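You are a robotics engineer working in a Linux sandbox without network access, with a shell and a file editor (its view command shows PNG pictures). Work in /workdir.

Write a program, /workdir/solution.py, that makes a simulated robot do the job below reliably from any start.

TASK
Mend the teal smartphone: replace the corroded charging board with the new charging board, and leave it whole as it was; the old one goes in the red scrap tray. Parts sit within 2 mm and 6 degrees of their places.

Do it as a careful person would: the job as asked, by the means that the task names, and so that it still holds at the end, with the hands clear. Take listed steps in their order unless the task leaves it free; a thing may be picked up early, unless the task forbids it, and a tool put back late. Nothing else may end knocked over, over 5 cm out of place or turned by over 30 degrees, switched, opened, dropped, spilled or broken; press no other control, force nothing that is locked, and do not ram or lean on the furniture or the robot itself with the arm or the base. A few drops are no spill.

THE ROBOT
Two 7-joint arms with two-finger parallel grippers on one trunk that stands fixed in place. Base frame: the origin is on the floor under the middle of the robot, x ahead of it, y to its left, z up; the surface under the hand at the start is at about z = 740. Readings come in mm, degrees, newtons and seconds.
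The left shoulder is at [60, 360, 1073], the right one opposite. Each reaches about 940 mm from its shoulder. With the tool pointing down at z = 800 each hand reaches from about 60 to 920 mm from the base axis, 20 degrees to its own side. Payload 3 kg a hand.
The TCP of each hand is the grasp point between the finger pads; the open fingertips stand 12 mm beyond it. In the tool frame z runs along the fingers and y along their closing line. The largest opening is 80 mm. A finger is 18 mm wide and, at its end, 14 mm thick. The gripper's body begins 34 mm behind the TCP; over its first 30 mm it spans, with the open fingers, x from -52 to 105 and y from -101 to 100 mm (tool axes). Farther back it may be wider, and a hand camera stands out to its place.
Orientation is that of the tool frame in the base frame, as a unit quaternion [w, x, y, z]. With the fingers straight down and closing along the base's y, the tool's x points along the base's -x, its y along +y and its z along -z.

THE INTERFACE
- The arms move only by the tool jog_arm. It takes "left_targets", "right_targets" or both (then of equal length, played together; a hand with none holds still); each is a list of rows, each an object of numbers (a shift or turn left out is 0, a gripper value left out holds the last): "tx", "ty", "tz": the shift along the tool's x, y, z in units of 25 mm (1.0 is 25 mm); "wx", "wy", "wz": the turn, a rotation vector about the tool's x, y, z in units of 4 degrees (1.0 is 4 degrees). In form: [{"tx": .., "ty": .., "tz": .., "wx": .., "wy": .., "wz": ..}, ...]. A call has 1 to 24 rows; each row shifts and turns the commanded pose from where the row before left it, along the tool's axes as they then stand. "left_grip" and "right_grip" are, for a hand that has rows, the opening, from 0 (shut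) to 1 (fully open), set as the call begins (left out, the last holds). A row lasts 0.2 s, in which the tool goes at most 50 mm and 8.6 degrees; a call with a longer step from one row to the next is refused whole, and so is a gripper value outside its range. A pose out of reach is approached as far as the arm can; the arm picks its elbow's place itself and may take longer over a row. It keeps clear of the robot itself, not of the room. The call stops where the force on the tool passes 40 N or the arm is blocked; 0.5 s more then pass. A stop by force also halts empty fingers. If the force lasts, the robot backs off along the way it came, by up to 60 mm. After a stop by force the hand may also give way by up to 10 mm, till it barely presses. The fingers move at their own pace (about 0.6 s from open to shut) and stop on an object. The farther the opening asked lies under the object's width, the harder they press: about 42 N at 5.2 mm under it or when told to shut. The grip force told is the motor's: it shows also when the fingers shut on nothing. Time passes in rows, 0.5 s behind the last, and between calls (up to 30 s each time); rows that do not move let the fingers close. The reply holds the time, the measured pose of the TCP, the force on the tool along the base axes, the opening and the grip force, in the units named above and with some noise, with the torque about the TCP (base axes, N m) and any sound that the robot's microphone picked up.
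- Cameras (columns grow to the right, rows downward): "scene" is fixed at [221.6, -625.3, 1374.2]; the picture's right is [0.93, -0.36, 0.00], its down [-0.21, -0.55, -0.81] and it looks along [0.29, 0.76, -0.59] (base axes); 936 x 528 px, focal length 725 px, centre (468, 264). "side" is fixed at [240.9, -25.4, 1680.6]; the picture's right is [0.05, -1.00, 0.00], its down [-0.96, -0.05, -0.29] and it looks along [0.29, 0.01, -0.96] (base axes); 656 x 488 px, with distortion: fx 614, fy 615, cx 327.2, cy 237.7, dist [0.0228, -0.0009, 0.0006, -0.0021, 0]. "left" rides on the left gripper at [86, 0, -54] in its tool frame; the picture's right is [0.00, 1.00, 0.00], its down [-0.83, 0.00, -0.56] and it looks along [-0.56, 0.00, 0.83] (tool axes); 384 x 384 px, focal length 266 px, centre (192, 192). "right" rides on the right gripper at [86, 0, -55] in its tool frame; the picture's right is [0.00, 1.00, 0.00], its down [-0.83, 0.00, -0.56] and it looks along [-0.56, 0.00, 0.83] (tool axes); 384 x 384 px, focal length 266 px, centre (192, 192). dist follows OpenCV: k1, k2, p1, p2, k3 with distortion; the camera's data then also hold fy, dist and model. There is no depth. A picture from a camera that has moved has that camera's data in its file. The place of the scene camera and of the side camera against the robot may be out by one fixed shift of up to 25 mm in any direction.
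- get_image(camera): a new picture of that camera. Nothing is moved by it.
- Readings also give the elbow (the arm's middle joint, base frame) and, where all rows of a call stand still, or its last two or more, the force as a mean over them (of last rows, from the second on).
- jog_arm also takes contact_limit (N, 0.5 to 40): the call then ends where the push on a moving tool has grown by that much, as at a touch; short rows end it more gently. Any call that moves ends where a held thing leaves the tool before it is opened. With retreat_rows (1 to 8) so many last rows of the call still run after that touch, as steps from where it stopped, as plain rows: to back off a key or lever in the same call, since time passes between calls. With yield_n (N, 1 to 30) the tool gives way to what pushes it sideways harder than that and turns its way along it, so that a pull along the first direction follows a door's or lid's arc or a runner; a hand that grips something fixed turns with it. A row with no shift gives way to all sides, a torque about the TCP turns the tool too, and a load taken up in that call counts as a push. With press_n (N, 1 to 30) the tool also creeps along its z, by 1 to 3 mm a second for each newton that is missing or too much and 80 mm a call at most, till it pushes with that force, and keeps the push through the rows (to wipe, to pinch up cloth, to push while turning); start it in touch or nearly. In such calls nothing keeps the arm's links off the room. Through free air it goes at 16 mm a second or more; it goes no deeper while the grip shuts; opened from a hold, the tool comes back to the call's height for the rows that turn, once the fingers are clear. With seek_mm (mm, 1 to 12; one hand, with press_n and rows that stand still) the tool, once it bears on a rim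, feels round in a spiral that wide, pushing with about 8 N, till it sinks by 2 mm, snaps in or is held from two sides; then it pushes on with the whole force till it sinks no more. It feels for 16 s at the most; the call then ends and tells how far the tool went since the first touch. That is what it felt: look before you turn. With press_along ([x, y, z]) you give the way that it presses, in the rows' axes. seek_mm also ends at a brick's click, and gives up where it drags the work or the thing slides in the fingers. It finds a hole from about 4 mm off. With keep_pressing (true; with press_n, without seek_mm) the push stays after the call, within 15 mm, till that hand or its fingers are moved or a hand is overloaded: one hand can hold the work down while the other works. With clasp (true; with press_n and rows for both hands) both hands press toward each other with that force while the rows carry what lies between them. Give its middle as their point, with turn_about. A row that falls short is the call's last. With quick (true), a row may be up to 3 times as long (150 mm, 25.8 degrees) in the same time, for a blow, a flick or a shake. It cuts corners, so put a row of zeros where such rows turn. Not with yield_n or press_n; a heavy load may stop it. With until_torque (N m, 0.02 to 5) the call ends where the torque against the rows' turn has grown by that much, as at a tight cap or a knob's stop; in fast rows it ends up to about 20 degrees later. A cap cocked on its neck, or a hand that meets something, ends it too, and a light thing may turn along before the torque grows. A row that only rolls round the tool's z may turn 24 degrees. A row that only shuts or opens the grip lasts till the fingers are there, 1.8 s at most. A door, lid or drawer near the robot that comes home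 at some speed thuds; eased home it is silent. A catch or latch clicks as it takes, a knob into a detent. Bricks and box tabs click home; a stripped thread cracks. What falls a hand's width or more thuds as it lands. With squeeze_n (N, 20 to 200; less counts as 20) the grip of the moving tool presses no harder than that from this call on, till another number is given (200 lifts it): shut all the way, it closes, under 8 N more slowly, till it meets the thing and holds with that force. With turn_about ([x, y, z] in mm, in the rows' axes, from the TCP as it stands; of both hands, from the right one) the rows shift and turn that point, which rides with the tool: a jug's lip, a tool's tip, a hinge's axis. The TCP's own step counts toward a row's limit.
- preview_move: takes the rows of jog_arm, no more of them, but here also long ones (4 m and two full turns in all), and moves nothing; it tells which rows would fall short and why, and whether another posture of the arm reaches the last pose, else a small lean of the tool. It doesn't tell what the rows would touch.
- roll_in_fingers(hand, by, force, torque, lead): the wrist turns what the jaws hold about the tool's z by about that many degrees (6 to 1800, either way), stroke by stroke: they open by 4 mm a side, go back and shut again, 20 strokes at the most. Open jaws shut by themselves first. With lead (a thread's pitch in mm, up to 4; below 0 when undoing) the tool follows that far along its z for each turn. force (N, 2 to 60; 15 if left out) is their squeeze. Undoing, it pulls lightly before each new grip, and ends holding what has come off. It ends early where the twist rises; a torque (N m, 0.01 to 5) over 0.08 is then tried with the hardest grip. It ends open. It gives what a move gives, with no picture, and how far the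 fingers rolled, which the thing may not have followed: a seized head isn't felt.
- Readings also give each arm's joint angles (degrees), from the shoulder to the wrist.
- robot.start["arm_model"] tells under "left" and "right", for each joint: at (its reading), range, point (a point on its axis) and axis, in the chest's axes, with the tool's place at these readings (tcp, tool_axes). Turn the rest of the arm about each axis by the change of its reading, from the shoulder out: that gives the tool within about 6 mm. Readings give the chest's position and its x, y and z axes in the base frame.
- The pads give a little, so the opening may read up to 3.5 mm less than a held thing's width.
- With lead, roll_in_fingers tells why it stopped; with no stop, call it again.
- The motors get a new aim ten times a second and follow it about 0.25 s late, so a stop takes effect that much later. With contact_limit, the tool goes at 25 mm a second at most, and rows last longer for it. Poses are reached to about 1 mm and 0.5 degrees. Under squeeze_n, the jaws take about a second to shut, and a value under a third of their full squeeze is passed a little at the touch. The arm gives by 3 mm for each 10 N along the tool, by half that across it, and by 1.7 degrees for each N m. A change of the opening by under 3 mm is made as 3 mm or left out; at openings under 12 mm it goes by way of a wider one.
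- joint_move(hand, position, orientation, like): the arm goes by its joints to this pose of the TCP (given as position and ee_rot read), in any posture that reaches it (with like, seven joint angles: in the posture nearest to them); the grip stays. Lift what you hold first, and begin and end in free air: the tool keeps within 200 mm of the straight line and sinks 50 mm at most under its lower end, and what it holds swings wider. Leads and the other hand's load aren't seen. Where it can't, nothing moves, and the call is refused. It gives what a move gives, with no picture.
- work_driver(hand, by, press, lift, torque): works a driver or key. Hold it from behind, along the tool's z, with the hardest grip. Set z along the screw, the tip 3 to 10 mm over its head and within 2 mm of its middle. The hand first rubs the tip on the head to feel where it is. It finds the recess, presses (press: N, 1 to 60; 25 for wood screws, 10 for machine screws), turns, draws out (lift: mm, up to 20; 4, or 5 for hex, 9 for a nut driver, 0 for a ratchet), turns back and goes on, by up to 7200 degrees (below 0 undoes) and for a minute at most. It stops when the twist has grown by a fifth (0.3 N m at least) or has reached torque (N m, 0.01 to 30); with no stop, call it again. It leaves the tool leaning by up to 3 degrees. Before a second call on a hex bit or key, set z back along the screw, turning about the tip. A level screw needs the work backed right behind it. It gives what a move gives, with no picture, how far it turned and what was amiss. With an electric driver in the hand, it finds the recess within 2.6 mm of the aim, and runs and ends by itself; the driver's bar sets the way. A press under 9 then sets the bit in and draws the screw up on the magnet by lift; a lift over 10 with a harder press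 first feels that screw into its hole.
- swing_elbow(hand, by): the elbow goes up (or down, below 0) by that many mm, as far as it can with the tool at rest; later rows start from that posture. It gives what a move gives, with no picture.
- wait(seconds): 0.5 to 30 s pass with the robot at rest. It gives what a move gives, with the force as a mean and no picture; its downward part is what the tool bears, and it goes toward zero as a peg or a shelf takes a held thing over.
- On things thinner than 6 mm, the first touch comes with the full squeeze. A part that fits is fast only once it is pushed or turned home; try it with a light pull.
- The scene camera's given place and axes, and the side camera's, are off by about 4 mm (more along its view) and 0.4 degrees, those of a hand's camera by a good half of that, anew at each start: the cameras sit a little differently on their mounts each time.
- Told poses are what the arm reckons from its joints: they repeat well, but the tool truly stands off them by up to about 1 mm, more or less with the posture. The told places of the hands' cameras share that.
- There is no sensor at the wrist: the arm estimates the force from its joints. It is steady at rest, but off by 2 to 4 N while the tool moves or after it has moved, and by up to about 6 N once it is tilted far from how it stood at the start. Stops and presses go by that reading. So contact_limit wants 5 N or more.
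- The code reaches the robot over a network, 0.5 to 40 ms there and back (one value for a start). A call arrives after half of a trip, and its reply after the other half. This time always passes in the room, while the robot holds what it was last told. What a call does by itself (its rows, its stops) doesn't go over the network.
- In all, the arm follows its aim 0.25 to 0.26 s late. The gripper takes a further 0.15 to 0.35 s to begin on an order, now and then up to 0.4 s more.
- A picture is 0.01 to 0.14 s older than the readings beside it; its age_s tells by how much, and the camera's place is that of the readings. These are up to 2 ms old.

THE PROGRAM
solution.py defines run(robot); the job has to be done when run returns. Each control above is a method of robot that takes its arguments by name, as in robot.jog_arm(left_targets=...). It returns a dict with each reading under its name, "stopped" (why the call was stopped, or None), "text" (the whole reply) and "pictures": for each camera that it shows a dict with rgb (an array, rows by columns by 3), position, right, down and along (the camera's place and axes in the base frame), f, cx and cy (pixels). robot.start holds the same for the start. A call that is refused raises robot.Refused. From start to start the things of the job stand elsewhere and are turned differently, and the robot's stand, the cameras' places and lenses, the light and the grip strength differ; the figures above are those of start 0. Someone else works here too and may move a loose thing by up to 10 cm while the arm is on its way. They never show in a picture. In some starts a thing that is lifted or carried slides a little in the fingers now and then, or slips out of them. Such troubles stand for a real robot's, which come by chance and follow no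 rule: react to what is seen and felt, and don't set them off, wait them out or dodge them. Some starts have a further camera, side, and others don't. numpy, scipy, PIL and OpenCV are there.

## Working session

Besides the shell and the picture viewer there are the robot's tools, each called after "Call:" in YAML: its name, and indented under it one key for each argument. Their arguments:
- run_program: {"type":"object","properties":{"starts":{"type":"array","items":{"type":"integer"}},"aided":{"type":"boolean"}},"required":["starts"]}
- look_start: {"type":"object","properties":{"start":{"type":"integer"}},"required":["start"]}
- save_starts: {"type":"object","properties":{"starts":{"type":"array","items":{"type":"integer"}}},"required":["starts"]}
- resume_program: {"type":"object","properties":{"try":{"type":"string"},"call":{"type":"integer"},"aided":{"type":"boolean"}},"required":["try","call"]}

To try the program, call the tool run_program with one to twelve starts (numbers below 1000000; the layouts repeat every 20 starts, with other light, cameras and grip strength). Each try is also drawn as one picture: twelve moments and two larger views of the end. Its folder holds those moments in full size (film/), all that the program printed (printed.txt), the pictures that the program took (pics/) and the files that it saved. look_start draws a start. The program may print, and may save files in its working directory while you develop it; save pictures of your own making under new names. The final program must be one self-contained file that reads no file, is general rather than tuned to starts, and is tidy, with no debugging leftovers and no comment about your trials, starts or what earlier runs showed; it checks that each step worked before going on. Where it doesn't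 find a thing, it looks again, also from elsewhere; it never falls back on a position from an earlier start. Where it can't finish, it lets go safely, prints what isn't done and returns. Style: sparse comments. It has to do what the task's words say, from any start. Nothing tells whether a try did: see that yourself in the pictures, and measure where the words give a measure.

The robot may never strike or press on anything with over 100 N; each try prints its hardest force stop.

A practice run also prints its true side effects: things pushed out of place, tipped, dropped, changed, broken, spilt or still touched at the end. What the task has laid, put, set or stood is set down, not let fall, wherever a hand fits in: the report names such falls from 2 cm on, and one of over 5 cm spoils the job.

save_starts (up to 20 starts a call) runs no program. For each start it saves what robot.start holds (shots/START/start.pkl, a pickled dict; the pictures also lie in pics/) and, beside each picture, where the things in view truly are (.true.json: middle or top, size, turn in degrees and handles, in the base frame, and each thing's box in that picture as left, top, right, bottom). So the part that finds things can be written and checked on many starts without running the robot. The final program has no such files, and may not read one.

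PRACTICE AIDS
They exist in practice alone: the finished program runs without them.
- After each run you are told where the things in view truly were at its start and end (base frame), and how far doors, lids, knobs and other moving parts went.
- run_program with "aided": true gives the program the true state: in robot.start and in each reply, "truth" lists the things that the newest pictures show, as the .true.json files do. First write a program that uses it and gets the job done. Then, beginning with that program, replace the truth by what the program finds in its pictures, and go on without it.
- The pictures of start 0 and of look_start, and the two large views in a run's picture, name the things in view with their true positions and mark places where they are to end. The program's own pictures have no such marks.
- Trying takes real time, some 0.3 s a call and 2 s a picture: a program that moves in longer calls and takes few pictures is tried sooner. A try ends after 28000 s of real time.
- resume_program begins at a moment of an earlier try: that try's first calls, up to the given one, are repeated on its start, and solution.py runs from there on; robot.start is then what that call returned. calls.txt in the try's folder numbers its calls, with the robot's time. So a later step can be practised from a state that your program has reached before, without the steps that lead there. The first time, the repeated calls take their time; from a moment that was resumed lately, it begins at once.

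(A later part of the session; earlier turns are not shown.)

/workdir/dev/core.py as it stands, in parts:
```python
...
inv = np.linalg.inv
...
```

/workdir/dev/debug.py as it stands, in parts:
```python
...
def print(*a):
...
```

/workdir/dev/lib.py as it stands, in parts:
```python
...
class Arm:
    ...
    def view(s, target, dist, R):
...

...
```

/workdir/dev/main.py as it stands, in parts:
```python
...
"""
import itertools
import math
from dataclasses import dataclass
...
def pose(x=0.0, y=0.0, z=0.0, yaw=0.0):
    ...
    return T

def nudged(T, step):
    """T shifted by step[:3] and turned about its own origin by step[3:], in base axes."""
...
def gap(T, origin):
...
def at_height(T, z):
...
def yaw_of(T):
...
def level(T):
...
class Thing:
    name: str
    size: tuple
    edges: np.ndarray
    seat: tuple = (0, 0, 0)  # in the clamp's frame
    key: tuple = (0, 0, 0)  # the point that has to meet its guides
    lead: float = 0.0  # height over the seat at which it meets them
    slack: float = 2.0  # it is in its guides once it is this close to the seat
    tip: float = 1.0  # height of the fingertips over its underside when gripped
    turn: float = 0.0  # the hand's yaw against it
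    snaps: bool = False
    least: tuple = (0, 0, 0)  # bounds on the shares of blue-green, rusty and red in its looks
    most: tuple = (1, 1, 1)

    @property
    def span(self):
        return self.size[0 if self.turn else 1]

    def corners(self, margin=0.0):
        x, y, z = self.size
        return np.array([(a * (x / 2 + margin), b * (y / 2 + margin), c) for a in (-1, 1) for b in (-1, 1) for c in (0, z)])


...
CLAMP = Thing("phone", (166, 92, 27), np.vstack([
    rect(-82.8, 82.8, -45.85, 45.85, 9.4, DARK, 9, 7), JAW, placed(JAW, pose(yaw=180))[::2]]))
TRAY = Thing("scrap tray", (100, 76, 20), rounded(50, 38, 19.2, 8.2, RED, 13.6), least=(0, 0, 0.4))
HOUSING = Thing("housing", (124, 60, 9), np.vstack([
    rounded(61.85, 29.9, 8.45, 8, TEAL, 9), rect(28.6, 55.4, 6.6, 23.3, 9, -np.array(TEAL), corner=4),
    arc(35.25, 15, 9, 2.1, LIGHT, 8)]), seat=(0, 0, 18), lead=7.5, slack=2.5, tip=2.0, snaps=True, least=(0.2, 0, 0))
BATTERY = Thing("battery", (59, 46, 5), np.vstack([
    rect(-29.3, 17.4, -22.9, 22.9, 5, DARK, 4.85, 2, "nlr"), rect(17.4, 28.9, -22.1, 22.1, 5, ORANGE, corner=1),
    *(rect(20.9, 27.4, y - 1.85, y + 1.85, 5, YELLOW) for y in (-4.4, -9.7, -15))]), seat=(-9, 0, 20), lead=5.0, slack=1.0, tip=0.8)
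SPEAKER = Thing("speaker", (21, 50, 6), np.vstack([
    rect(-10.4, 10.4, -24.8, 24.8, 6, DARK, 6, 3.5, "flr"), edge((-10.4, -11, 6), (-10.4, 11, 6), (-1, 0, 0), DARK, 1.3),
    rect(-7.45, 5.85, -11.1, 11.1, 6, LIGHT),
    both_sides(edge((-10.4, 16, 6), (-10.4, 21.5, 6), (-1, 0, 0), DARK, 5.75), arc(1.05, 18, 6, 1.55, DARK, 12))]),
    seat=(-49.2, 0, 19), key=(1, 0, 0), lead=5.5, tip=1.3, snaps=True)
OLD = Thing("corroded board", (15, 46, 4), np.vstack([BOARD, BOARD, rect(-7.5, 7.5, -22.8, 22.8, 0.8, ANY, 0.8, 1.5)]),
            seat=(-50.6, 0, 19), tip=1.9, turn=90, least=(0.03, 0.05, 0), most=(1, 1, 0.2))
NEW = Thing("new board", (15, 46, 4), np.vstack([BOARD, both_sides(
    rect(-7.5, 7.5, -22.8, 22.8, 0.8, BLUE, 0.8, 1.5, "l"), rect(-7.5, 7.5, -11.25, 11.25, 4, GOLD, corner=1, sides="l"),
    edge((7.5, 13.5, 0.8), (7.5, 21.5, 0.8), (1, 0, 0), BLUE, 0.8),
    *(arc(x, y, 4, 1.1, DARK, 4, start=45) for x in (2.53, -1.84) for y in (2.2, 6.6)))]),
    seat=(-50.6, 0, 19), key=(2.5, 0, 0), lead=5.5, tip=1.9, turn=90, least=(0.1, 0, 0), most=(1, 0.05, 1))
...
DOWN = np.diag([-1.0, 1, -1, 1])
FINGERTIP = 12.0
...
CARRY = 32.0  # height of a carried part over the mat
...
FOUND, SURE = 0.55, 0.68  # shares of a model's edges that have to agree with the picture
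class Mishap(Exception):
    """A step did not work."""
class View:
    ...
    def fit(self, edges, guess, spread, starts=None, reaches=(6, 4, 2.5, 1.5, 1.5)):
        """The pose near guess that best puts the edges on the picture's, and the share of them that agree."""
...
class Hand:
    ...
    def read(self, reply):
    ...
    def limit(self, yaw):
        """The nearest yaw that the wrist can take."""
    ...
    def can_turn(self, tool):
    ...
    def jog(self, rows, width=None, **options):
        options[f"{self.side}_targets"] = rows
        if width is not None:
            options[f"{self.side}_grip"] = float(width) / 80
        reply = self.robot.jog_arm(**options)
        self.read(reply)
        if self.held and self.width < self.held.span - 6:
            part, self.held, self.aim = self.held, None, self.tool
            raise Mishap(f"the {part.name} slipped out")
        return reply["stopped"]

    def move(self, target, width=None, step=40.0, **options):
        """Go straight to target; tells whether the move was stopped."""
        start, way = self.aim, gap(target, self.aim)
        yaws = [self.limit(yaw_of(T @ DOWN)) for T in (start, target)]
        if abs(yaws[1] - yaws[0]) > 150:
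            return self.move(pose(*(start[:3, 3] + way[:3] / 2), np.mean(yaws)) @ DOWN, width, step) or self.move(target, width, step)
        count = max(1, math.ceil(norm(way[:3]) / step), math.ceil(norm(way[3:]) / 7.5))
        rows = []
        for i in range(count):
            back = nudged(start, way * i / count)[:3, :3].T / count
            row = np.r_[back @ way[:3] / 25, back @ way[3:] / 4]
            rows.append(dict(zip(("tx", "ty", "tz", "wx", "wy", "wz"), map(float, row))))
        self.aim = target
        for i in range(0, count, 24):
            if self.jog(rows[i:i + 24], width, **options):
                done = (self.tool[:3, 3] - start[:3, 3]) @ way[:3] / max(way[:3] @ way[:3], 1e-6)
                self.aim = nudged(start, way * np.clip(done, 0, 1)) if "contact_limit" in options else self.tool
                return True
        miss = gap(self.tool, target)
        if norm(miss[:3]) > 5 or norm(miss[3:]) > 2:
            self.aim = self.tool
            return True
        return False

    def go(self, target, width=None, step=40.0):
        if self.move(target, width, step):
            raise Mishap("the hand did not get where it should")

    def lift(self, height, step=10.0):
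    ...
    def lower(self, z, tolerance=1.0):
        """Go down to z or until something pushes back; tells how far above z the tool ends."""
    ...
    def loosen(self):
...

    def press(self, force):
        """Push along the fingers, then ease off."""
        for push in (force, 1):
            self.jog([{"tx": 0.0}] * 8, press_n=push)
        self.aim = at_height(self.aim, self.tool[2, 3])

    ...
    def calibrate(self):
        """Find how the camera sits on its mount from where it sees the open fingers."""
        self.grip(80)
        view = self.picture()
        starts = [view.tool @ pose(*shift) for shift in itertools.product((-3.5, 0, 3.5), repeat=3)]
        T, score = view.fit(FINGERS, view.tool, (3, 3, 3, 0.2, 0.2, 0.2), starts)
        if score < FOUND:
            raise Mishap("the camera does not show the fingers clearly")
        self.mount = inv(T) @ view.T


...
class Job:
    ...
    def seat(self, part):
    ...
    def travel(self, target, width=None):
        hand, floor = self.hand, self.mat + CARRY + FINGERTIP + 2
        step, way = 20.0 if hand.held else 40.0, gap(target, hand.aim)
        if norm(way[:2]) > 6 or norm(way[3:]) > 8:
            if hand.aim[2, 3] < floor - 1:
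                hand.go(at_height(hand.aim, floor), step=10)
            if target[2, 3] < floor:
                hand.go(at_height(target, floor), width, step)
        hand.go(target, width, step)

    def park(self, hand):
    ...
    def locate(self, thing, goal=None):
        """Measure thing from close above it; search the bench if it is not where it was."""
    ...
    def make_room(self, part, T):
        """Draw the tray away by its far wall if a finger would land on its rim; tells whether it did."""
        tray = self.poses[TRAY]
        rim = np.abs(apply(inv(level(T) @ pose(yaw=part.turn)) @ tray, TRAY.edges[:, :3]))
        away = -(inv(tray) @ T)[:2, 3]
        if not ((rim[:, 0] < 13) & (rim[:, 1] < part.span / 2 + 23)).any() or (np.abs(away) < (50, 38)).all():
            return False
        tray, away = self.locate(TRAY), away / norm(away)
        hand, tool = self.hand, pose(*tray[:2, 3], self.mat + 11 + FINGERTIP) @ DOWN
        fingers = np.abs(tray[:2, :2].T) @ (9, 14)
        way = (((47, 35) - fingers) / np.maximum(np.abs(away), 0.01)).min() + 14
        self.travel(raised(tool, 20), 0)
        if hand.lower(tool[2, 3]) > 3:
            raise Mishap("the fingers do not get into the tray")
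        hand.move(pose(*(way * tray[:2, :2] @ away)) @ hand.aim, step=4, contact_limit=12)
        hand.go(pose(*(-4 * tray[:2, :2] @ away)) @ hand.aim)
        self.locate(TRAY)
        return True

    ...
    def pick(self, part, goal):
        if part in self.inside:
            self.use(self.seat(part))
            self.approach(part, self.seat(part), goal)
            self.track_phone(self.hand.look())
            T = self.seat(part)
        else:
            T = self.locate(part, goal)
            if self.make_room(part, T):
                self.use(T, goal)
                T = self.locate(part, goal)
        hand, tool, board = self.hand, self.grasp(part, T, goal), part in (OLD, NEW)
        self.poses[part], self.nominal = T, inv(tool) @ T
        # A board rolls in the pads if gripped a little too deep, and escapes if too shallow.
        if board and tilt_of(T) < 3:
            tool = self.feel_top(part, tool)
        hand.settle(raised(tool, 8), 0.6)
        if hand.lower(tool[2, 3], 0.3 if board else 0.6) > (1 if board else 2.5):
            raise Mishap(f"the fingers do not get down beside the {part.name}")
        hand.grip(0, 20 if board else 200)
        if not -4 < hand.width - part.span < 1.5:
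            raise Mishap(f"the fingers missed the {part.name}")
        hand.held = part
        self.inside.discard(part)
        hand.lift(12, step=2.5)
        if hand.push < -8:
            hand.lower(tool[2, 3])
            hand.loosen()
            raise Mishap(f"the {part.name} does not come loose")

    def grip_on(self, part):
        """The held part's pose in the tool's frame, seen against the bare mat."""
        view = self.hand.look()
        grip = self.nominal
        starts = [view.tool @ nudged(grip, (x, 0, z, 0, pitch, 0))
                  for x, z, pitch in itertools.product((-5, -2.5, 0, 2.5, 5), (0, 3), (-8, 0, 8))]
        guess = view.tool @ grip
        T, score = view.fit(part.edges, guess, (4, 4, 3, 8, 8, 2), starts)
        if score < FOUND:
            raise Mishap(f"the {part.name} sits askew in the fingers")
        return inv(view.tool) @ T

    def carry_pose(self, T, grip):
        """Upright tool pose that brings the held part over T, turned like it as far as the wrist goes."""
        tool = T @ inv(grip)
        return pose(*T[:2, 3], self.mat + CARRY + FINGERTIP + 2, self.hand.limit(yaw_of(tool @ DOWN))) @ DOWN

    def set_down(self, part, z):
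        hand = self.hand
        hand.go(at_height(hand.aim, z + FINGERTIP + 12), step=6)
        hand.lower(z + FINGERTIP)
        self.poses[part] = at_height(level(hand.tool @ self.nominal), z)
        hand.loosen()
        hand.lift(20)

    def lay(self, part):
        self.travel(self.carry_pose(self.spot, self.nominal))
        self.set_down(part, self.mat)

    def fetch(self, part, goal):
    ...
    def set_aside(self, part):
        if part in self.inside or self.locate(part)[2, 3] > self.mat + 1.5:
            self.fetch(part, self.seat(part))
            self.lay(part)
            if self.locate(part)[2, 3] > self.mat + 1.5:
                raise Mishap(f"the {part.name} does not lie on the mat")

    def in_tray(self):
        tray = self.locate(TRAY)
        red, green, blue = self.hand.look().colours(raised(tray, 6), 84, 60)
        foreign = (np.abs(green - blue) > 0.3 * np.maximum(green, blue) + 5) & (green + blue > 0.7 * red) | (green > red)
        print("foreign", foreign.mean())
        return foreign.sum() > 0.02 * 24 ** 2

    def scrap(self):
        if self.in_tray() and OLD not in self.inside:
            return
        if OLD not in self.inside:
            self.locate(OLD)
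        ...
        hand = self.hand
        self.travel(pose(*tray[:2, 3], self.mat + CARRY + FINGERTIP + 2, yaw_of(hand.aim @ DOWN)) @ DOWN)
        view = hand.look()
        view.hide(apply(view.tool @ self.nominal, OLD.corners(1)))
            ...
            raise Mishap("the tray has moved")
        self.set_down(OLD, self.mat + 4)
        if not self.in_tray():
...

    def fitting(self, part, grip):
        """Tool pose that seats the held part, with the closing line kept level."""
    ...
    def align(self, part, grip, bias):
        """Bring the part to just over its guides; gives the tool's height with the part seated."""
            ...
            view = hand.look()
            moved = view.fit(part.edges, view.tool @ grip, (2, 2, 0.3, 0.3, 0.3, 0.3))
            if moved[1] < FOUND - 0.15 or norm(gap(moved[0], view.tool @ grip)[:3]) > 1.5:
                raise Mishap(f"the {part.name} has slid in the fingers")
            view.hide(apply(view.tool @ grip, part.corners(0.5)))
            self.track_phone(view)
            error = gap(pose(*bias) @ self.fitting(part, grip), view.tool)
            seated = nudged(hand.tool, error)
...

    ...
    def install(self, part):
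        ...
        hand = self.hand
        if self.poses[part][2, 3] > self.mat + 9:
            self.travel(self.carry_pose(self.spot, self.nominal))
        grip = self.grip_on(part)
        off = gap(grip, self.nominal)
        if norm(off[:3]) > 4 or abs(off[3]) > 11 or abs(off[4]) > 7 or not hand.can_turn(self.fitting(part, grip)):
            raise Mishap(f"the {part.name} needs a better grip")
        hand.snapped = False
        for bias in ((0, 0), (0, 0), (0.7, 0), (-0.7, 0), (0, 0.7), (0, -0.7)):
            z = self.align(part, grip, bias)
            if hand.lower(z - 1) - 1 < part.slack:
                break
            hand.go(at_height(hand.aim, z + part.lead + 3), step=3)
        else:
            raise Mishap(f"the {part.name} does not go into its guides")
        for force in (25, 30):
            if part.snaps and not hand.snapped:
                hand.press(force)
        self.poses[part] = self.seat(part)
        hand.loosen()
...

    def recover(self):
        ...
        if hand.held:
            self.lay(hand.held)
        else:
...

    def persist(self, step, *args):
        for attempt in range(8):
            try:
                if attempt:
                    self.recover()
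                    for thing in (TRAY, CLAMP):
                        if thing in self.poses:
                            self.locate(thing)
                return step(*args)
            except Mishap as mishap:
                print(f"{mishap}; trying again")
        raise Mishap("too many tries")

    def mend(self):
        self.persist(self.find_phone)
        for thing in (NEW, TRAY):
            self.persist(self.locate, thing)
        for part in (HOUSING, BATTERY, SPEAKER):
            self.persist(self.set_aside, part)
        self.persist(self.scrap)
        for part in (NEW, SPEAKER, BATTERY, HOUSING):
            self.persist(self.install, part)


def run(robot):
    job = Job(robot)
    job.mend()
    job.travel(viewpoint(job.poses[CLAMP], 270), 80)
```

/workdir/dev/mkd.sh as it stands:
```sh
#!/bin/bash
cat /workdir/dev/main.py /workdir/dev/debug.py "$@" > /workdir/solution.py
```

```bash
cd /workdir; cp dev/main.py dev/main_019.py; python3 - <<'EOF'
import re
p='dev/main.py'; s=open(p).read()
def rep(a,b,n=1):
    global s
    assert s.count(a)==n,(s.count(a),a)
    s=s.replace(a,b)
rep("""    key: tuple = (0, 0, 0)  # the point that has to meet its guides
""","""    key: tuple = (0, 0, 0)  # the point that has to meet its guides
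    shy: float = 0.0  # it is aimed this much along x, clear of its neighbour's edge
""")
rep("seat=(-9, 0, 20), lead=5.0, slack=1.0, tip=0.8)","\n    seat=(-9, 0, 20), shy=0.55, lead=5.0, slack=1.0, tip=1.4)")
s=s.replace("(-4.4, -9.7, -15))]), \n","(-4.4, -9.7, -15))]),\n")
rep("""        reply = self.robot.jog_arm(**options)
        self.read(reply)
        if self.held""","""        reply = self.robot.jog_arm(**options)
        self.read(reply)
        if reply["stopped"] and "as was asked" not in reply["stopped"]:
            self.aim = self.tool
        if self.held""")
rep("""                done = (self.tool[:3, 3] - start[:3, 3]) @ way[:3] / max(way[:3] @ way[:3], 1e-6)
                self.aim = nudged(start, way * np.clip(done, 0, 1)) if "contact_limit" in options else self.tool
                return True
        miss = gap(self.tool, target)
        if norm(miss[:3]) > 5 or norm(miss[3:]) > 2:
            self.aim = self.tool
            return True
        return False

    def go(self, target, width=None, step=40.0):
        if self.move(target, width, step):
            raise Mishap("the hand did not get where it should")
""","""                if self.aim is target:
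                    done = (self.tool[:3, 3] - start[:3, 3]) @ way[:3] / max(way[:3] @ way[:3], 1e-6)
                    self.aim = nudged(start, way * np.clip(done, 0, 1))
                return True
        return False

    def go(self, target, width=None, step=40.0):
        for tolerance in (3, 5):
            if self.move(target, width, step):
                raise Mishap("the hand was stopped on its way")
            miss = gap(self.tool, target)
            if norm(miss[:3]) < tolerance and norm(miss[3:]) < tolerance / 2:
                return
            self.aim = self.tool
        raise Mishap("the hand did not get where it should")
""")
rep("""    def press(self, force):
        \"\"\"Push along the fingers, then ease off.\"\"\"
        for push in (force, 1):
            self.jog([{"tx": 0.0}] * 8, press_n=push)
        self.aim""","""    def press(self):
        \"\"\"Push along the fingers, ever harder until a snap is heard, then ease off.\"\"\"
        for force in (10, 14, 18, 22, 26, 30, 30):
            if not self.snapped:
                self.jog([{"tx": 0.0}] * 4, press_n=force)
        self.jog([{"tx": 0.0}] * 8, press_n=1)
        self.aim""")
rep("""        away = -(inv(tray) @ T)[:2, 3]
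        if not ((rim[:, 0] < 13) & (rim[:, 1] < part.span / 2 + 23)).any() or (np.abs(away) < (50, 38)).all():
            return False
        tray, away = self.locate(TRAY), away / norm(away)
        hand, tool""","""        within = (np.abs((inv(tray) @ T)[:2, 3]) < (50, 38)).all()
        if within or not ((rim[:, 0] < 13) & (rim[:, 1] < part.span / 2 + 23)).any():
            return False
        tray = self.locate(TRAY)
        away = -(inv(tray) @ T)[:2, 3]
        away /= norm(away)
        hand, tool""")
rep("""        self.poses[part], self.nominal = T, inv(tool) @ T
""","""        self.poses[part], self.nominal = T, inv(tool) @ T
""")
rep("""    def carry_pose(self, T, grip):
        \"\"\"Upright tool pose that brings the held part over T, turned like it as far as the wrist goes.\"\"\"
        tool = T @ inv(grip)
        return pose(*T[:2, 3], self.mat + CARRY + FINGERTIP + 2, self.hand.limit(yaw_of(tool @ DOWN))) @ DOWN

    def set_down(self, part, z):
        hand = self.hand
        hand.go(at_height(hand.aim, z + FINGERTIP + 12), step=6)
        hand.lower(z + FINGERTIP)
        self.poses[part] = at_height(level(hand.tool @ self.nominal), z)
        hand.loosen()
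        hand.lift(20)

    def lay(self, part):
        self.travel(self.carry_pose(self.spot, self.nominal))
        self.set_down(part, self.mat)
""","""    def hover(self, T, height):
        \"\"\"Hold the part that high over T, turned like it as far as the wrist goes.\"\"\"
        yaw = self.hand.limit(yaw_of(T @ inv(self.nominal) @ DOWN))
        self.travel(pose(*T[:2, 3], T[2, 3] + height + self.nominal[2, 3], yaw) @ DOWN)

    def lay(self, part, T):
        hand = self.hand
        self.hover(T, 12)
        hand.lower(T[2, 3] + self.nominal[2, 3], 0.6)
        self.poses[part] = at_height(level(hand.tool @ self.nominal), T[2, 3])
        hand.loosen()
        hand.lift(20)
""")
rep("""            self.lay(part)
            if self.locate""","""            self.lay(part, self.spot)
            if self.locate""")
rep("""        print("foreign", foreign.mean())
""","")
rep("""        self.travel(pose(*tray[:2, 3], self.mat + CARRY + FINGERTIP + 2, yaw_of(hand.aim @ DOWN)) @ DOWN)
        view""","""        floor = pose(*tray[:2, 3], self.mat + 4, yaw_of(hand.aim @ self.nominal))
        self.hover(floor, CARRY - 4)
        view""")
rep("self.set_down(OLD, self.mat + 4)","self.lay(OLD, floor)")
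rep("""            moved = view.fit(part.edges, view.tool @ grip, (2, 2, 0.3, 0.3, 0.3, 0.3))
            if moved[1] < FOUND - 0.15 or norm(gap(moved[0], view.tool @ grip)[:3]) > 1.5:
                raise Mishap(f"the {part.name} has slid in the fingers")
""","")
rep("error = gap(pose(*bias) @ self.fitting(part, grip), view.tool)",
    "shift = self.seat(part)[:3, :2] @ (bias[0] + part.shy, bias[1])\n            error = gap(pose(*shift) @ self.fitting(part, grip), view.tool)")
rep("""        if self.poses[part][2, 3] > self.mat + 9:
            self.travel(self.carry_pose(self.spot, self.nominal))
        grip = self.grip_on(part)
        off = gap(grip, self.nominal)
        if norm(off[:3]) > 4 or abs(off[3]) > 11 or abs(off[4]) > 7 or not hand.can_turn(self.fitting(part, grip)):
            raise Mishap(f"the {part.name} needs a better grip")
        hand.snapped = False
        for bias in ((0, 0), (0, 0), (0.7, 0), (-0.7, 0), (0, 0.7), (0, -0.7)):
            z = self.align(part, grip, bias)
""","""        hand.snapped = False
        for attempt, bias in enumerate(((0, 0), (0, 0), (0.6, 0), (-0.6, 0), (0, 0.6), (0, -0.6))):
            if attempt or self.poses[part][2, 3] > self.mat + 9:
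                self.hover(self.spot, 12)
            z = self.align(part, self.grip_on(part), bias)
""")
rep("""        if score < FOUND:
            raise Mishap(f"the {part.name} sits askew in the fingers")
        return inv(view.tool) @ T
""","""        grip = inv(view.tool) @ T
        off = gap(grip, self.nominal)
        if score < FOUND or norm(off[:3]) > 4 or abs(off[3]) > 11 or abs(off[4]) > 7:
            raise Mishap(f"the {part.name} sits askew in the fingers")
        if not self.hand.can_turn(self.fitting(part, grip)):
            raise Mishap(f"the {part.name} has to be gripped the other way round")
        return grip
""")
rep("""        grip = self.nominal
        starts = [view.tool @ nudged(grip, (x, 0, z, 0, pitch, 0))
                  for x, z, pitch in itertools.product((-5, -2.5, 0, 2.5, 5), (0, 3), (-8, 0, 8))]
        guess = view.tool @ grip
        T, score = view.fit(part.edges, guess, (4, 4, 3, 8, 8, 2), starts)
""","""        starts = [view.tool @ nudged(self.nominal, (x, 0, z, 0, pitch, 0))
                  for x, z, pitch in itertools.product((-5, -2.5, 0, 2.5, 5), (0, 3), (-8, 0, 8))]
        T, score = view.fit(part.edges, view.tool @ self.nominal, (4, 4, 3, 8, 8, 2), starts)
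""")
rep("""        for force in (25, 30):
            if part.snaps and not hand.snapped:
                hand.press(force)
""","""        if part.snaps:
            hand.press()
""")
rep("self.lay(hand.held)","self.lay(hand.held, self.spot)")
rep(s[s.index("    def persist("):],'''    def persist(self, step, *args):
        for attempt in range(8):
            try:
                if attempt:
                    self.recover()
                    for thing in (TRAY, CLAMP):
                        if thing in self.poses:
                            self.locate(thing)
                return step(*args)
            except Mishap as mishap:
                print(f"{mishap}; trying again")
        raise Mishap("too many tries")

    def steps(self):
        yield "find the phone", self.find_phone
        for thing in (NEW, TRAY):
            yield f"find the {thing.name}", self.locate, thing
        for part in (HOUSING, BATTERY, SPEAKER):
            yield f"take out the {part.name}", self.set_aside, part
        yield "put the corroded board in the scrap tray", self.scrap
        for part in (NEW, SPEAKER, BATTERY, HOUSING):
            yield f"fit the {part.name}", self.install, part
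        yield "check the scrap tray", self.scrap


def run(robot):
    job = Job(robot)
    steps = list(job.steps())
    try:
        while steps:
            job.persist(*steps[0][1:])
            steps.pop(0)
        print("The phone is mended.")
    except (Mishap, robot.Refused) as trouble:
        print(f"Giving up ({trouble}). Not done: {'; '.join(step[0] for step in steps)}.")
    for action in (job.recover, job.hand.loosen, lambda: job.park(job.hand)):
        with contextlib.suppress(Mishap, robot.Refused):
            action()
''')
rep("import itertools\n","import contextlib\nimport itertools\n")
open(p,'w').write(s)
EOF
grep -h -o "stopped=stopped[^(]*([^)]*): [^;]*" runs/01*/log.txt | sed 's/row [0-9]*//' | sort | uniq -c; grep -n "BATTERY = " -A4 dev/main.py
```

```text
     72 stopped=stopped in  (left hand): the force on the tool changed by as much as was asked
     14 stopped=stopped in  (left hand): the force on the tool passed its limit at 40 N (the readings are from after the stop)
      2 stopped=stopped in  (right hand): the force on the tool changed by as much as was asked
154:BATTERY = Thing("battery", (59, 46, 5), np.vstack([
155-    rect(-29.3, 17.4, -22.9, 22.9, 5, DARK, 4.85, 2, "nlr"), rect(17.4, 28.9, -22.1, 22.1, 5, ORANGE, corner=1),
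156-    *(rect(20.9, 27.4, y - 1.85, y + 1.85, 5, YELLOW) for y in (-4.4, -9.7, -15))]),
157-    seat=(-9, 0, 20), shy=0.55, lead=5.0, slack=1.0, tip=1.4)
158-SPEAKER = Thing("speaker", (21, 50, 6), np.vstack([
```

```bash
cd /workdir; python3 - <<'EOF'
p='dev/main.py'; s=open(p).read()
def rep(a,b,n=1):
    global s
    assert s.count(a)==n,(s.count(a),a)
    s=s.replace(a,b)
rep("""                hand.go(at_height(target, floor), width, step)
        hand.go(target, width, step)
""","""                hand.go(at_height(target, floor), width, step)
        hand.go(target, width, 6 if target[2, 3] < floor else step)
""")
rep("self.hover(floor, CARRY - 4)","self.hover(floor, CARRY - 3)")
rep("""    def steps(self):""","""    def withdraw(self):
        try:
            self.recover()
        except Mishap:
            self.hand.lower(self.mat + FINGERTIP + 2)
            self.hand.loosen()
        self.park(self.hand)

    def steps(self):""")
rep("""    for action in (job.recover, job.hand.loosen, lambda: job.park(job.hand)):
        with contextlib.suppress(Mishap, robot.Refused):
            action()
""","""    with contextlib.suppress(Mishap, robot.Refused):
        job.withdraw()
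""")
open(p,'w').write(s)
EOF
bash dev/mkd.sh; python3 -c "import solution"; rm -f log.txt
```

```text
(no output)
```

Call:
run_program:
  starts: [25,41,42,45,46,49,51,52]

```text
start 25: the program ran to its end; ended at 312 s after 312 calls; force stops 0; side effects: none; picture: runs/020_start25/film.png
truly, at the start (base frame, mm): new charging board middle [580.0, 5.0, 755.0], turned -90.0 degrees; teal housing middle [630.0, 140.0, 768.0], turned -90.0 degrees; mend scrap top [646.0, -34.0, 750.0], turned 98.0 degrees; red scrap tray middle [646.0, -34.0, 756.0], turned 98.0 degrees; clamped smartphone middle [630.0, 140.0, 758.0], turned -90.0 degrees; cream job board middle [600.0, 140.0, 759.0], turned -90.0 degrees; smartphone leaflet middle [885.0, 190.0, 873.0], turned -88.0 degrees
truly, at the end (base frame, mm): new charging board middle [580.0, 141.0, 767.0], turned -90.0 degrees; teal housing middle [631.0, 141.0, 768.0], turned -90.0 degrees; corroded charging board middle [661.0, -37.0, 752.0], turned -89.0 degrees; mend scrap top [658.0, -36.0, 750.0], turned 99.0 degrees
304.7 The phone is mended.
sounds ['pop', 'pop', 'snap', 'snap']

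start 41: the program ran to its end; ended at 404 s after 425 calls; force stops 1, the hardest at 40 N; side effects: none; picture: runs/020_start41/film.png
truly, at the start (base frame, mm): new charging board middle [480.0, -45.0, 755.0], turned -90.0 degrees; teal housing middle [530.0, 90.0, 768.0], turned -90.0 degrees; mend scrap top [557.0, -50.0, 750.0], turned -5.0 degrees; clamped smartphone middle [530.0, 90.0, 758.0], turned -90.0 degrees; cream job board middle [500.0, 90.0, 759.0], turned -90.0 degrees; smartphone leaflet middle [807.0, 103.0, 873.0], turned -95.0 degrees; red scrap tray middle [557.0, -50.0, 756.0], turned -5.0 degrees
truly, at the end (base frame, mm): new charging board middle [480.0, 90.0, 767.0], turned -90.0 degrees; black battery pack middle [521.0, 90.0, 769.0], turned -90.0 degrees; teal housing middle [540.0, 184.0, 751.0], turned -90.0 degrees; mend scrap top [571.0, -53.0, 750.0], turned -1.0 degrees
295.4 the fingers do not get down beside the housing; trying again
308.4 the fingers do not get down beside the housing; trying again
321.8 the fingers do not get down beside the housing; trying again
333.8 the fingers do not get down beside the housing; trying again
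348.7 the fingers do not get down beside the housing; trying again
364.9 the fingers do not get down beside the housing; trying again
379.8 the fingers do not get down beside the housing; trying again
397.6 the fingers do not get down beside the housing; trying again
397.6 Giving up (too many tries). Not done: fit the housing; check the scrap tray.
sounds ['pop', 'pop', 'snap']

start 42: the program ran to its end; ended at 295 s after 310 calls; force stops 0; side effects: none; picture: runs/020_start42/film.png
truly, at the start (base frame, mm): new charging board middle [430.0, 5.0, 755.0], turned -90.0 degrees; teal housing middle [480.0, 140.0, 768.0], turned -90.0 degrees; mend scrap top [505.0, -105.0, 750.0], turned -90.0 degrees; clamped smartphone middle [480.0, 140.0, 758.0], turned -90.0 degrees; cream job board middle [450.0, 140.0, 759.0], turned -90.0 degrees; red scrap tray middle [505.0, -105.0, 756.0], turned -90.0 degrees; smartphone leaflet middle [735.0, 37.0, 873.0], turned -88.0 degrees
truly, at the end (base frame, mm): new charging board middle [430.0, 139.0, 767.0], turned -90.0 degrees; teal housing middle [481.0, 139.0, 768.0], turned -90.0 degrees; corroded charging board middle [505.0, -105.0, 752.0], turned -90.0 degrees; mend scrap top [505.0, -105.0, 750.0], turned -90.0 degrees; clamped smartphone middle [481.0, 139.0, 758.0], turned -90.0 degrees; cream job board middle [450.0, 140.0, 759.0], turned -90.0 degrees
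287.8 The phone is mended.
sounds ['pop', 'pop', 'snap', 'snap']

start 45: the program ran to its end; ended at 330 s after 339 calls; force stops 0; side effects: none; picture: runs/020_start45/film.png
truly, at the start (base frame, mm): new charging board middle [580.0, 5.0, 755.0], turned -90.0 degrees; teal housing middle [630.0, 140.0, 768.0], turned -90.0 degrees; mend scrap top [646.0, -34.0, 750.0], turned 98.0 degrees; clamped smartphone middle [630.0, 140.0, 758.0], turned -90.0 degrees; red scrap tray middle [646.0, -34.0, 756.0], turned 98.0 degrees; cream job board middle [600.0, 140.0, 759.0], turned -90.0 degrees; smartphone leaflet middle [885.0, 190.0, 873.0], turned -88.0 degrees
truly, at the end (base frame, mm): new charging board middle [580.0, 139.0, 767.0], turned -90.0 degrees; teal housing middle [630.0, 140.0, 768.0], turned -90.0 degrees; corroded charging board middle [658.0, -35.0, 752.0], turned -89.0 degrees; mend scrap top [657.0, -35.0, 750.0], turned 99.0 degrees
322.6 The phone is mended.
sounds ['pop', 'pop', 'snap', 'snap']

start 46: the program ran to its end; ended at 293 s after 298 calls; force stops 1, the hardest at 40 N; side effects: none; picture: runs/020_start46/film.png
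truly, at the start (base frame, mm): new charging board middle [580.0, 5.0, 755.0], turned -90.0 degrees; teal housing middle [630.0, 140.0, 768.0], turned -90.0 degrees; mend scrap top [662.0, -2.0, 750.0], turned 163.0 degrees; red scrap tray middle [662.0, -2.0, 756.0], turned 163.0 degrees; cream job board middle [600.0, 140.0, 759.0], turned -90.0 degrees; clamped smartphone middle [630.0, 140.0, 758.0], turned -90.0 degrees
truly, at the end (base frame, mm): new charging board middle [580.0, 143.0, 767.0], turned -90.0 degrees; teal housing middle [631.0, 143.0, 768.0], turned -90.0 degrees; corroded charging board middle [677.0, -6.0, 752.0], turned -88.0 degrees; mend scrap top [676.0, -6.0, 750.0], turned 165.0 degrees
286.9 The phone is mended.
sounds ['pop', 'pop', 'snap', 'snap']

start 49: the program ran to its end; ended at 293 s after 301 calls; force stops 0; side effects: none; picture: runs/020_start49/film.png
truly, at the start (base frame, mm): new charging board middle [530.0, -45.0, 755.0], turned -90.0 degrees; teal housing middle [580.0, 90.0, 768.0], turned -90.0 degrees; mend scrap top [617.0, -82.0, 750.0], turned -86.0 degrees; red scrap tray middle [617.0, -82.0, 756.0], turned -86.0 degrees; clamped smartphone middle [580.0, 90.0, 758.0], turned -90.0 degrees; cream job board middle [550.0, 90.0, 759.0], turned -90.0 degrees; smartphone leaflet middle [833.0, 164.0, 873.0], turned -92.0 degrees
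truly, at the end (base frame, mm): new charging board middle [530.0, 89.0, 767.0], turned -90.0 degrees; teal housing middle [581.0, 89.0, 768.0], turned -90.0 degrees; corroded charging board middle [618.0, -82.0, 752.0], turned -90.0 degrees; mend scrap top [617.0, -82.0, 750.0], turned -86.0 degrees
286.0 The phone is mended.
sounds ['pop', 'pop', 'snap', 'snap']

start 51: the program ran to its end; ended at 242 s after 240 calls; force stops 0; side effects: none; picture: runs/020_start51/film.png
truly, at the start (base frame, mm): new charging board middle [530.0, 55.0, 755.0], turned -90.0 degrees; teal housing middle [580.0, 190.0, 768.0], turned -90.0 degrees; mend scrap top [605.0, -55.0, 750.0], turned -90.0 degrees; red scrap tray middle [605.0, -55.0, 756.0], turned -90.0 degrees; cream job board middle [550.0, 190.0, 759.0], turned -90.0 degrees; clamped smartphone middle [580.0, 190.0, 758.0], turned -90.0 degrees; smartphone leaflet middle [838.0, 106.0, 873.0], turned -92.0 degrees
truly, at the end (base frame, mm): new charging board middle [530.0, 190.0, 767.0], turned -90.0 degrees; teal housing middle [580.0, 190.0, 768.0], turned -90.0 degrees; corroded charging board middle [605.0, -54.0, 752.0], turned -90.0 degrees; mend scrap top [605.0, -55.0, 750.0], turned -90.0 degrees; cream job board middle [550.0, 190.0, 759.0], turned -90.0 degrees; clamped smartphone middle [580.0, 190.0, 758.0], turned -90.0 degrees
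234.5 The phone is mended.
sounds ['pop', 'pop', 'snap', 'snap']

start 52: the program ran to its end; ended at 276 s after 275 calls; force stops 0; side effects: none; picture: runs/020_start52/film.png
truly, at the start (base frame, mm): new charging board middle [530.0, 5.0, 755.0], turned -90.0 degrees; teal housing middle [580.0, 140.0, 768.0], turned -90.0 degrees; mend scrap top [614.0, 10.0, 750.0], turned -32.0 degrees; clamped smartphone middle [580.0, 140.0, 758.0], turned -90.0 degrees; cream job board middle [550.0, 140.0, 759.0], turned -90.0 degrees; red scrap tray middle [614.0, 10.0, 756.0], turned -32.0 degrees; smartphone leaflet middle [847.0, 186.0, 873.0], turned -94.0 degrees
truly, at the end (base frame, mm): new charging board middle [530.0, 141.0, 767.0], turned -90.0 degrees; teal housing middle [580.0, 140.0, 768.0], turned -90.0 degrees; corroded charging board middle [626.0, 11.0, 752.0], turned -87.0 degrees; mend scrap top [624.0, 12.0, 750.0], turned -29.0 degrees
268.8 The phone is mended.
sounds ['pop', 'pop', 'snap', 'snap']
```

```bash
cd /workdir; grep -n "housing" runs/020_start41/log.txt | cut -c1-160 | head -40; grep -n -A22 "install battery" runs/020_start41/log.txt | cut -c1-150
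```

```text
16:22.0 #23 free_spot housing [] -> (539.8,184.0,746.8 y-0.1 t0.0) 
22:30.9 #31 pick housing (529.6,90.1,764.8 y-0.1 t0.0) -> None 
24:38.8 #37 lay housing (539.8,184.0,746.8 y-0.1 t0.0) -> None 
25:      pic12 find housing [(540.3,183.9,746.2 y-0.1 t0.2) 0.98]
26:      pic12 fit housing [(540.3,183.9,746.2 y-0.1 t0.2) 0.98] d=[ 0.    0.   -0.01  0.02 -0.01 -0.  ]
27:      pic12 fit housing [(540.2,183.9,746.3 y-0.1 t0.1) 0.99] d=[-0.02 -0.   -0.5   0.02 -0.05 -0.  ]
28:40.0 #39 locate housing -> (540.2,183.9,746.3 y-0.1 t0.0) 
29:40.0 #39 set_aside housing -> None 
174:      pic53 find housing [(540.0,184.0,746.2 y-0.1 t0.1) 0.99]
175:      pic53 fit housing [(540.0,184.0,746.2 y-0.1 t0.1) 0.99] d=[ 0.    0.   -0.01  0.01 -0.01  0.01]
176:      pic53 fit housing [(540.0,184.0,746.2 y-0.1 t0.0) 0.99] d=[-0.02  0.   -0.58  0.   -0.03  0.01]
177:289.1 #306 locate housing (529.9,90.3,763.9 y-0.1 t0.0) -> (540.0,184.0,746.2 y-0.1 t0.0) 
178:      pic54 find housing [(540.3,183.9,746.3 y-0.1 t0.1) 0.99]
179:      pic54 fit housing [(540.3,183.9,746.3 y-0.1 t0.1) 0.99] d=[ 0.    0.   -0.01  0.02 -0.    0.  ]
180:      pic54 fit housing [(540.2,183.9,746.4 y-0.1 t0.0) 0.99] d=[-0.02 -0.   -0.44  0.02 -0.02 -0.01]
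181:290.0 #308 locate housing (529.9,90.3,763.9 y-0.1 t0.0) -> (540.2,183.9,746.4 y-0.1 t0.0) 
182:290.0 #308 make_room housing (540.2,183.9,746.4 y-0.1 t0.0) -> False 
187:!!! the fingers do not get down beside the housing; trying again
193:      pic57 find housing [(540.2,184.3,746.5 y-0.1 t0.1) 1.00]
194:      pic57 fit housing [(540.2,184.3,746.5 y-0.1 t0.2) 1.00] d=[ 0.    0.   -0.01  0.02 -0.01  0.  ]
195:      pic57 fit housing [(540.2,184.3,746.5 y-0.1 t0.1) 1.00] d=[ 0.01  0.    0.24  0.02 -0.07 -0.  ]
196:303.5 #321 locate housing (529.6,90.4,764.3 y-0.1 t0.0) -> (540.2,184.3,746.5 y-0.1 t0.0) 
197:      pic58 find housing [(540.3,184.0,746.4 y-0.1 t0.2) 0.99]
198:      pic58 fit housing [(540.3,184.0,746.4 y-0.1 t0.3) 0.99] d=[-0.   -0.    0.    0.04 -0.    0.01]
199:      pic58 fit housing [(540.3,184.0,746.4 y-0.1 t0.1) 0.99] d=[ 0.01 -0.    0.16  0.04 -0.06 -0.01]
200:305.1 #323 locate housing (529.6,90.4,764.3 y-0.1 t0.0) -> (540.3,184.0,746.4 y-0.1 t0.0) 
201:305.1 #323 make_room housing (540.3,184.0,746.4 y-0.1 t0.0) -> False 
206:!!! the fingers do not get down beside the housing; trying again
212:      pic61 find housing [(540.5,184.1,746.5 y-0.1 t0.2) 0.99]
213:      pic61 fit housing [(540.5,184.1,746.5 y-0.1 t0.2) 0.99] d=[-0.    0.   -0.    0.05  0.    0.  ]
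214:      pic61 fit housing [(540.5,184.1,746.5 y-0.1 t0.1) 0.99] d=[ 0.01  0.    0.16  0.03 -0.06 -0.  ]
215:316.3 #334 locate housing (529.7,90.4,764.4 y-0.2 t0.0) -> (540.5,184.1,746.5 y-0.1 t0.0) 
216:      pic62 find housing [(540.4,184.2,746.5 y-0.1 t0.1) 0.98]
217:      pic62 fit housing [(540.4,184.2,746.5 y-0.1 t0.1) 0.98] d=[ 0.    0.   -0.    0.03  0.    0.01]
218:      pic62 fit housing [(540.4,184.2,746.5 y-0.1 t0.0) 0.98] d=[ 0.01 -0.    0.15  0.02 -0.03  0.  ]
219:317.9 #336 locate housing (529.7,90.4,764.4 y-0.2 t0.0) -> (540.4,184.2,746.5 y-0.1 t0.0) 
220:317.9 #336 make_room housing (540.4,184.2,746.5 y-0.1 t0.0) -> False 
225:!!! the fingers do not get down beside the housing; trying again
231:      pic65 find housing [(540.3,184.1,746.2 y-0.1 t0.3) 0.98]
232:      pic65 fit housing [(540.3,184.1,746.2 y-0.1 t0.3) 0.98] d=[-0.   -0.   -0.    0.04 -0.01  0.  ]
173:288.0 #304 install battery -> None 
174-      pic53 find housing [(540.0,184.0,746.2 y-0.1 t0.1) 0.99]
175-      pic53 fit housing [(540.0,184.0,746.2 y-0.1 t0.1) 0.99] d=[ 0.    0.   -0.01  0.01 -0.01  0.01]
176-      pic53 fit housing [(540.0,184.0,746.2 y-0.1 t0.0) 0.99] d=[-0.02  0.   -0.58  0.   -0.03  0.01]
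177-289.1 #306 locate housing (529.9,90.3,763.9 y-0.1 t0.0) -> (540.0,184.0,746.2 y-0.1 t0.0) 
178-      pic54 find housing [(540.3,183.9,746.3 y-0.1 t0.1) 0.99]
179-      pic54 fit housing [(540.3,183.9,746.3 y-0.1 t0.1) 0.99] d=[ 0.    0.   -0.01  0.02 -0.    0.  ]
180-      pic54 fit housing [(540.2,183.9,746.4 y-0.1 t0.0) 0.99] d=[-0.02 -0.   -0.44  0.02 -0.02 -0.01]
181-290.0 #308 locate housing (529.9,90.3,763.9 y-0.1 t0.0) -> (540.2,183.9,746.4 y-0.1 t0.0) 
182-290.0 #308 make_room housing (540.2,183.9,746.4 y-0.1 t0.0) -> False 
183-292.6 #311 settle (540.2,183.9,768.4 y-0.1 t0.0) 0.60 -> None err=[-0.06 -0.58 -0.03  0.23  0.23  0.24]
184-294.1    [] stopped=stopped in row 5 (left hand): the force on the tool changed by as much as was asked; the commanded pose now lies on the row's 
185-295.4    [] stopped=stopped in row 4 (left hand): the force on the tool changed by as much as was asked; the commanded pose now lies on the row's 
186-295.4 #313 lower 760.37 0.60 -> 7.53 F=0.9
187-!!! the fingers do not get down beside the housing; trying again
188-297.9 #315 recover  -> None 
189-      pic55 find scrap tray [(571.0,-52.7,745.4 y-1.2 t0.0) 0.99]
190-299.8 #317 locate scrap tray -> (571.0,-52.7,745.4 y-1.2 t0.0) 
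191-      pic56 find phone [(529.6,90.4,746.3 y179.9 t0.1) 0.96]
192-301.9 #319 locate phone -> (529.6,90.4,746.3 y-0.1 t0.0) 
193-      pic57 find housing [(540.2,184.3,746.5 y-0.1 t0.1) 1.00]
194-      pic57 fit housing [(540.2,184.3,746.5 y-0.1 t0.2) 1.00] d=[ 0.    0.   -0.01  0.02 -0.01  0.  ]
195-      pic57 fit housing [(540.2,184.3,746.5 y-0.1 t0.1) 1.00] d=[ 0.01  0.    0.24  0.02 -0.07 -0.  ]
```

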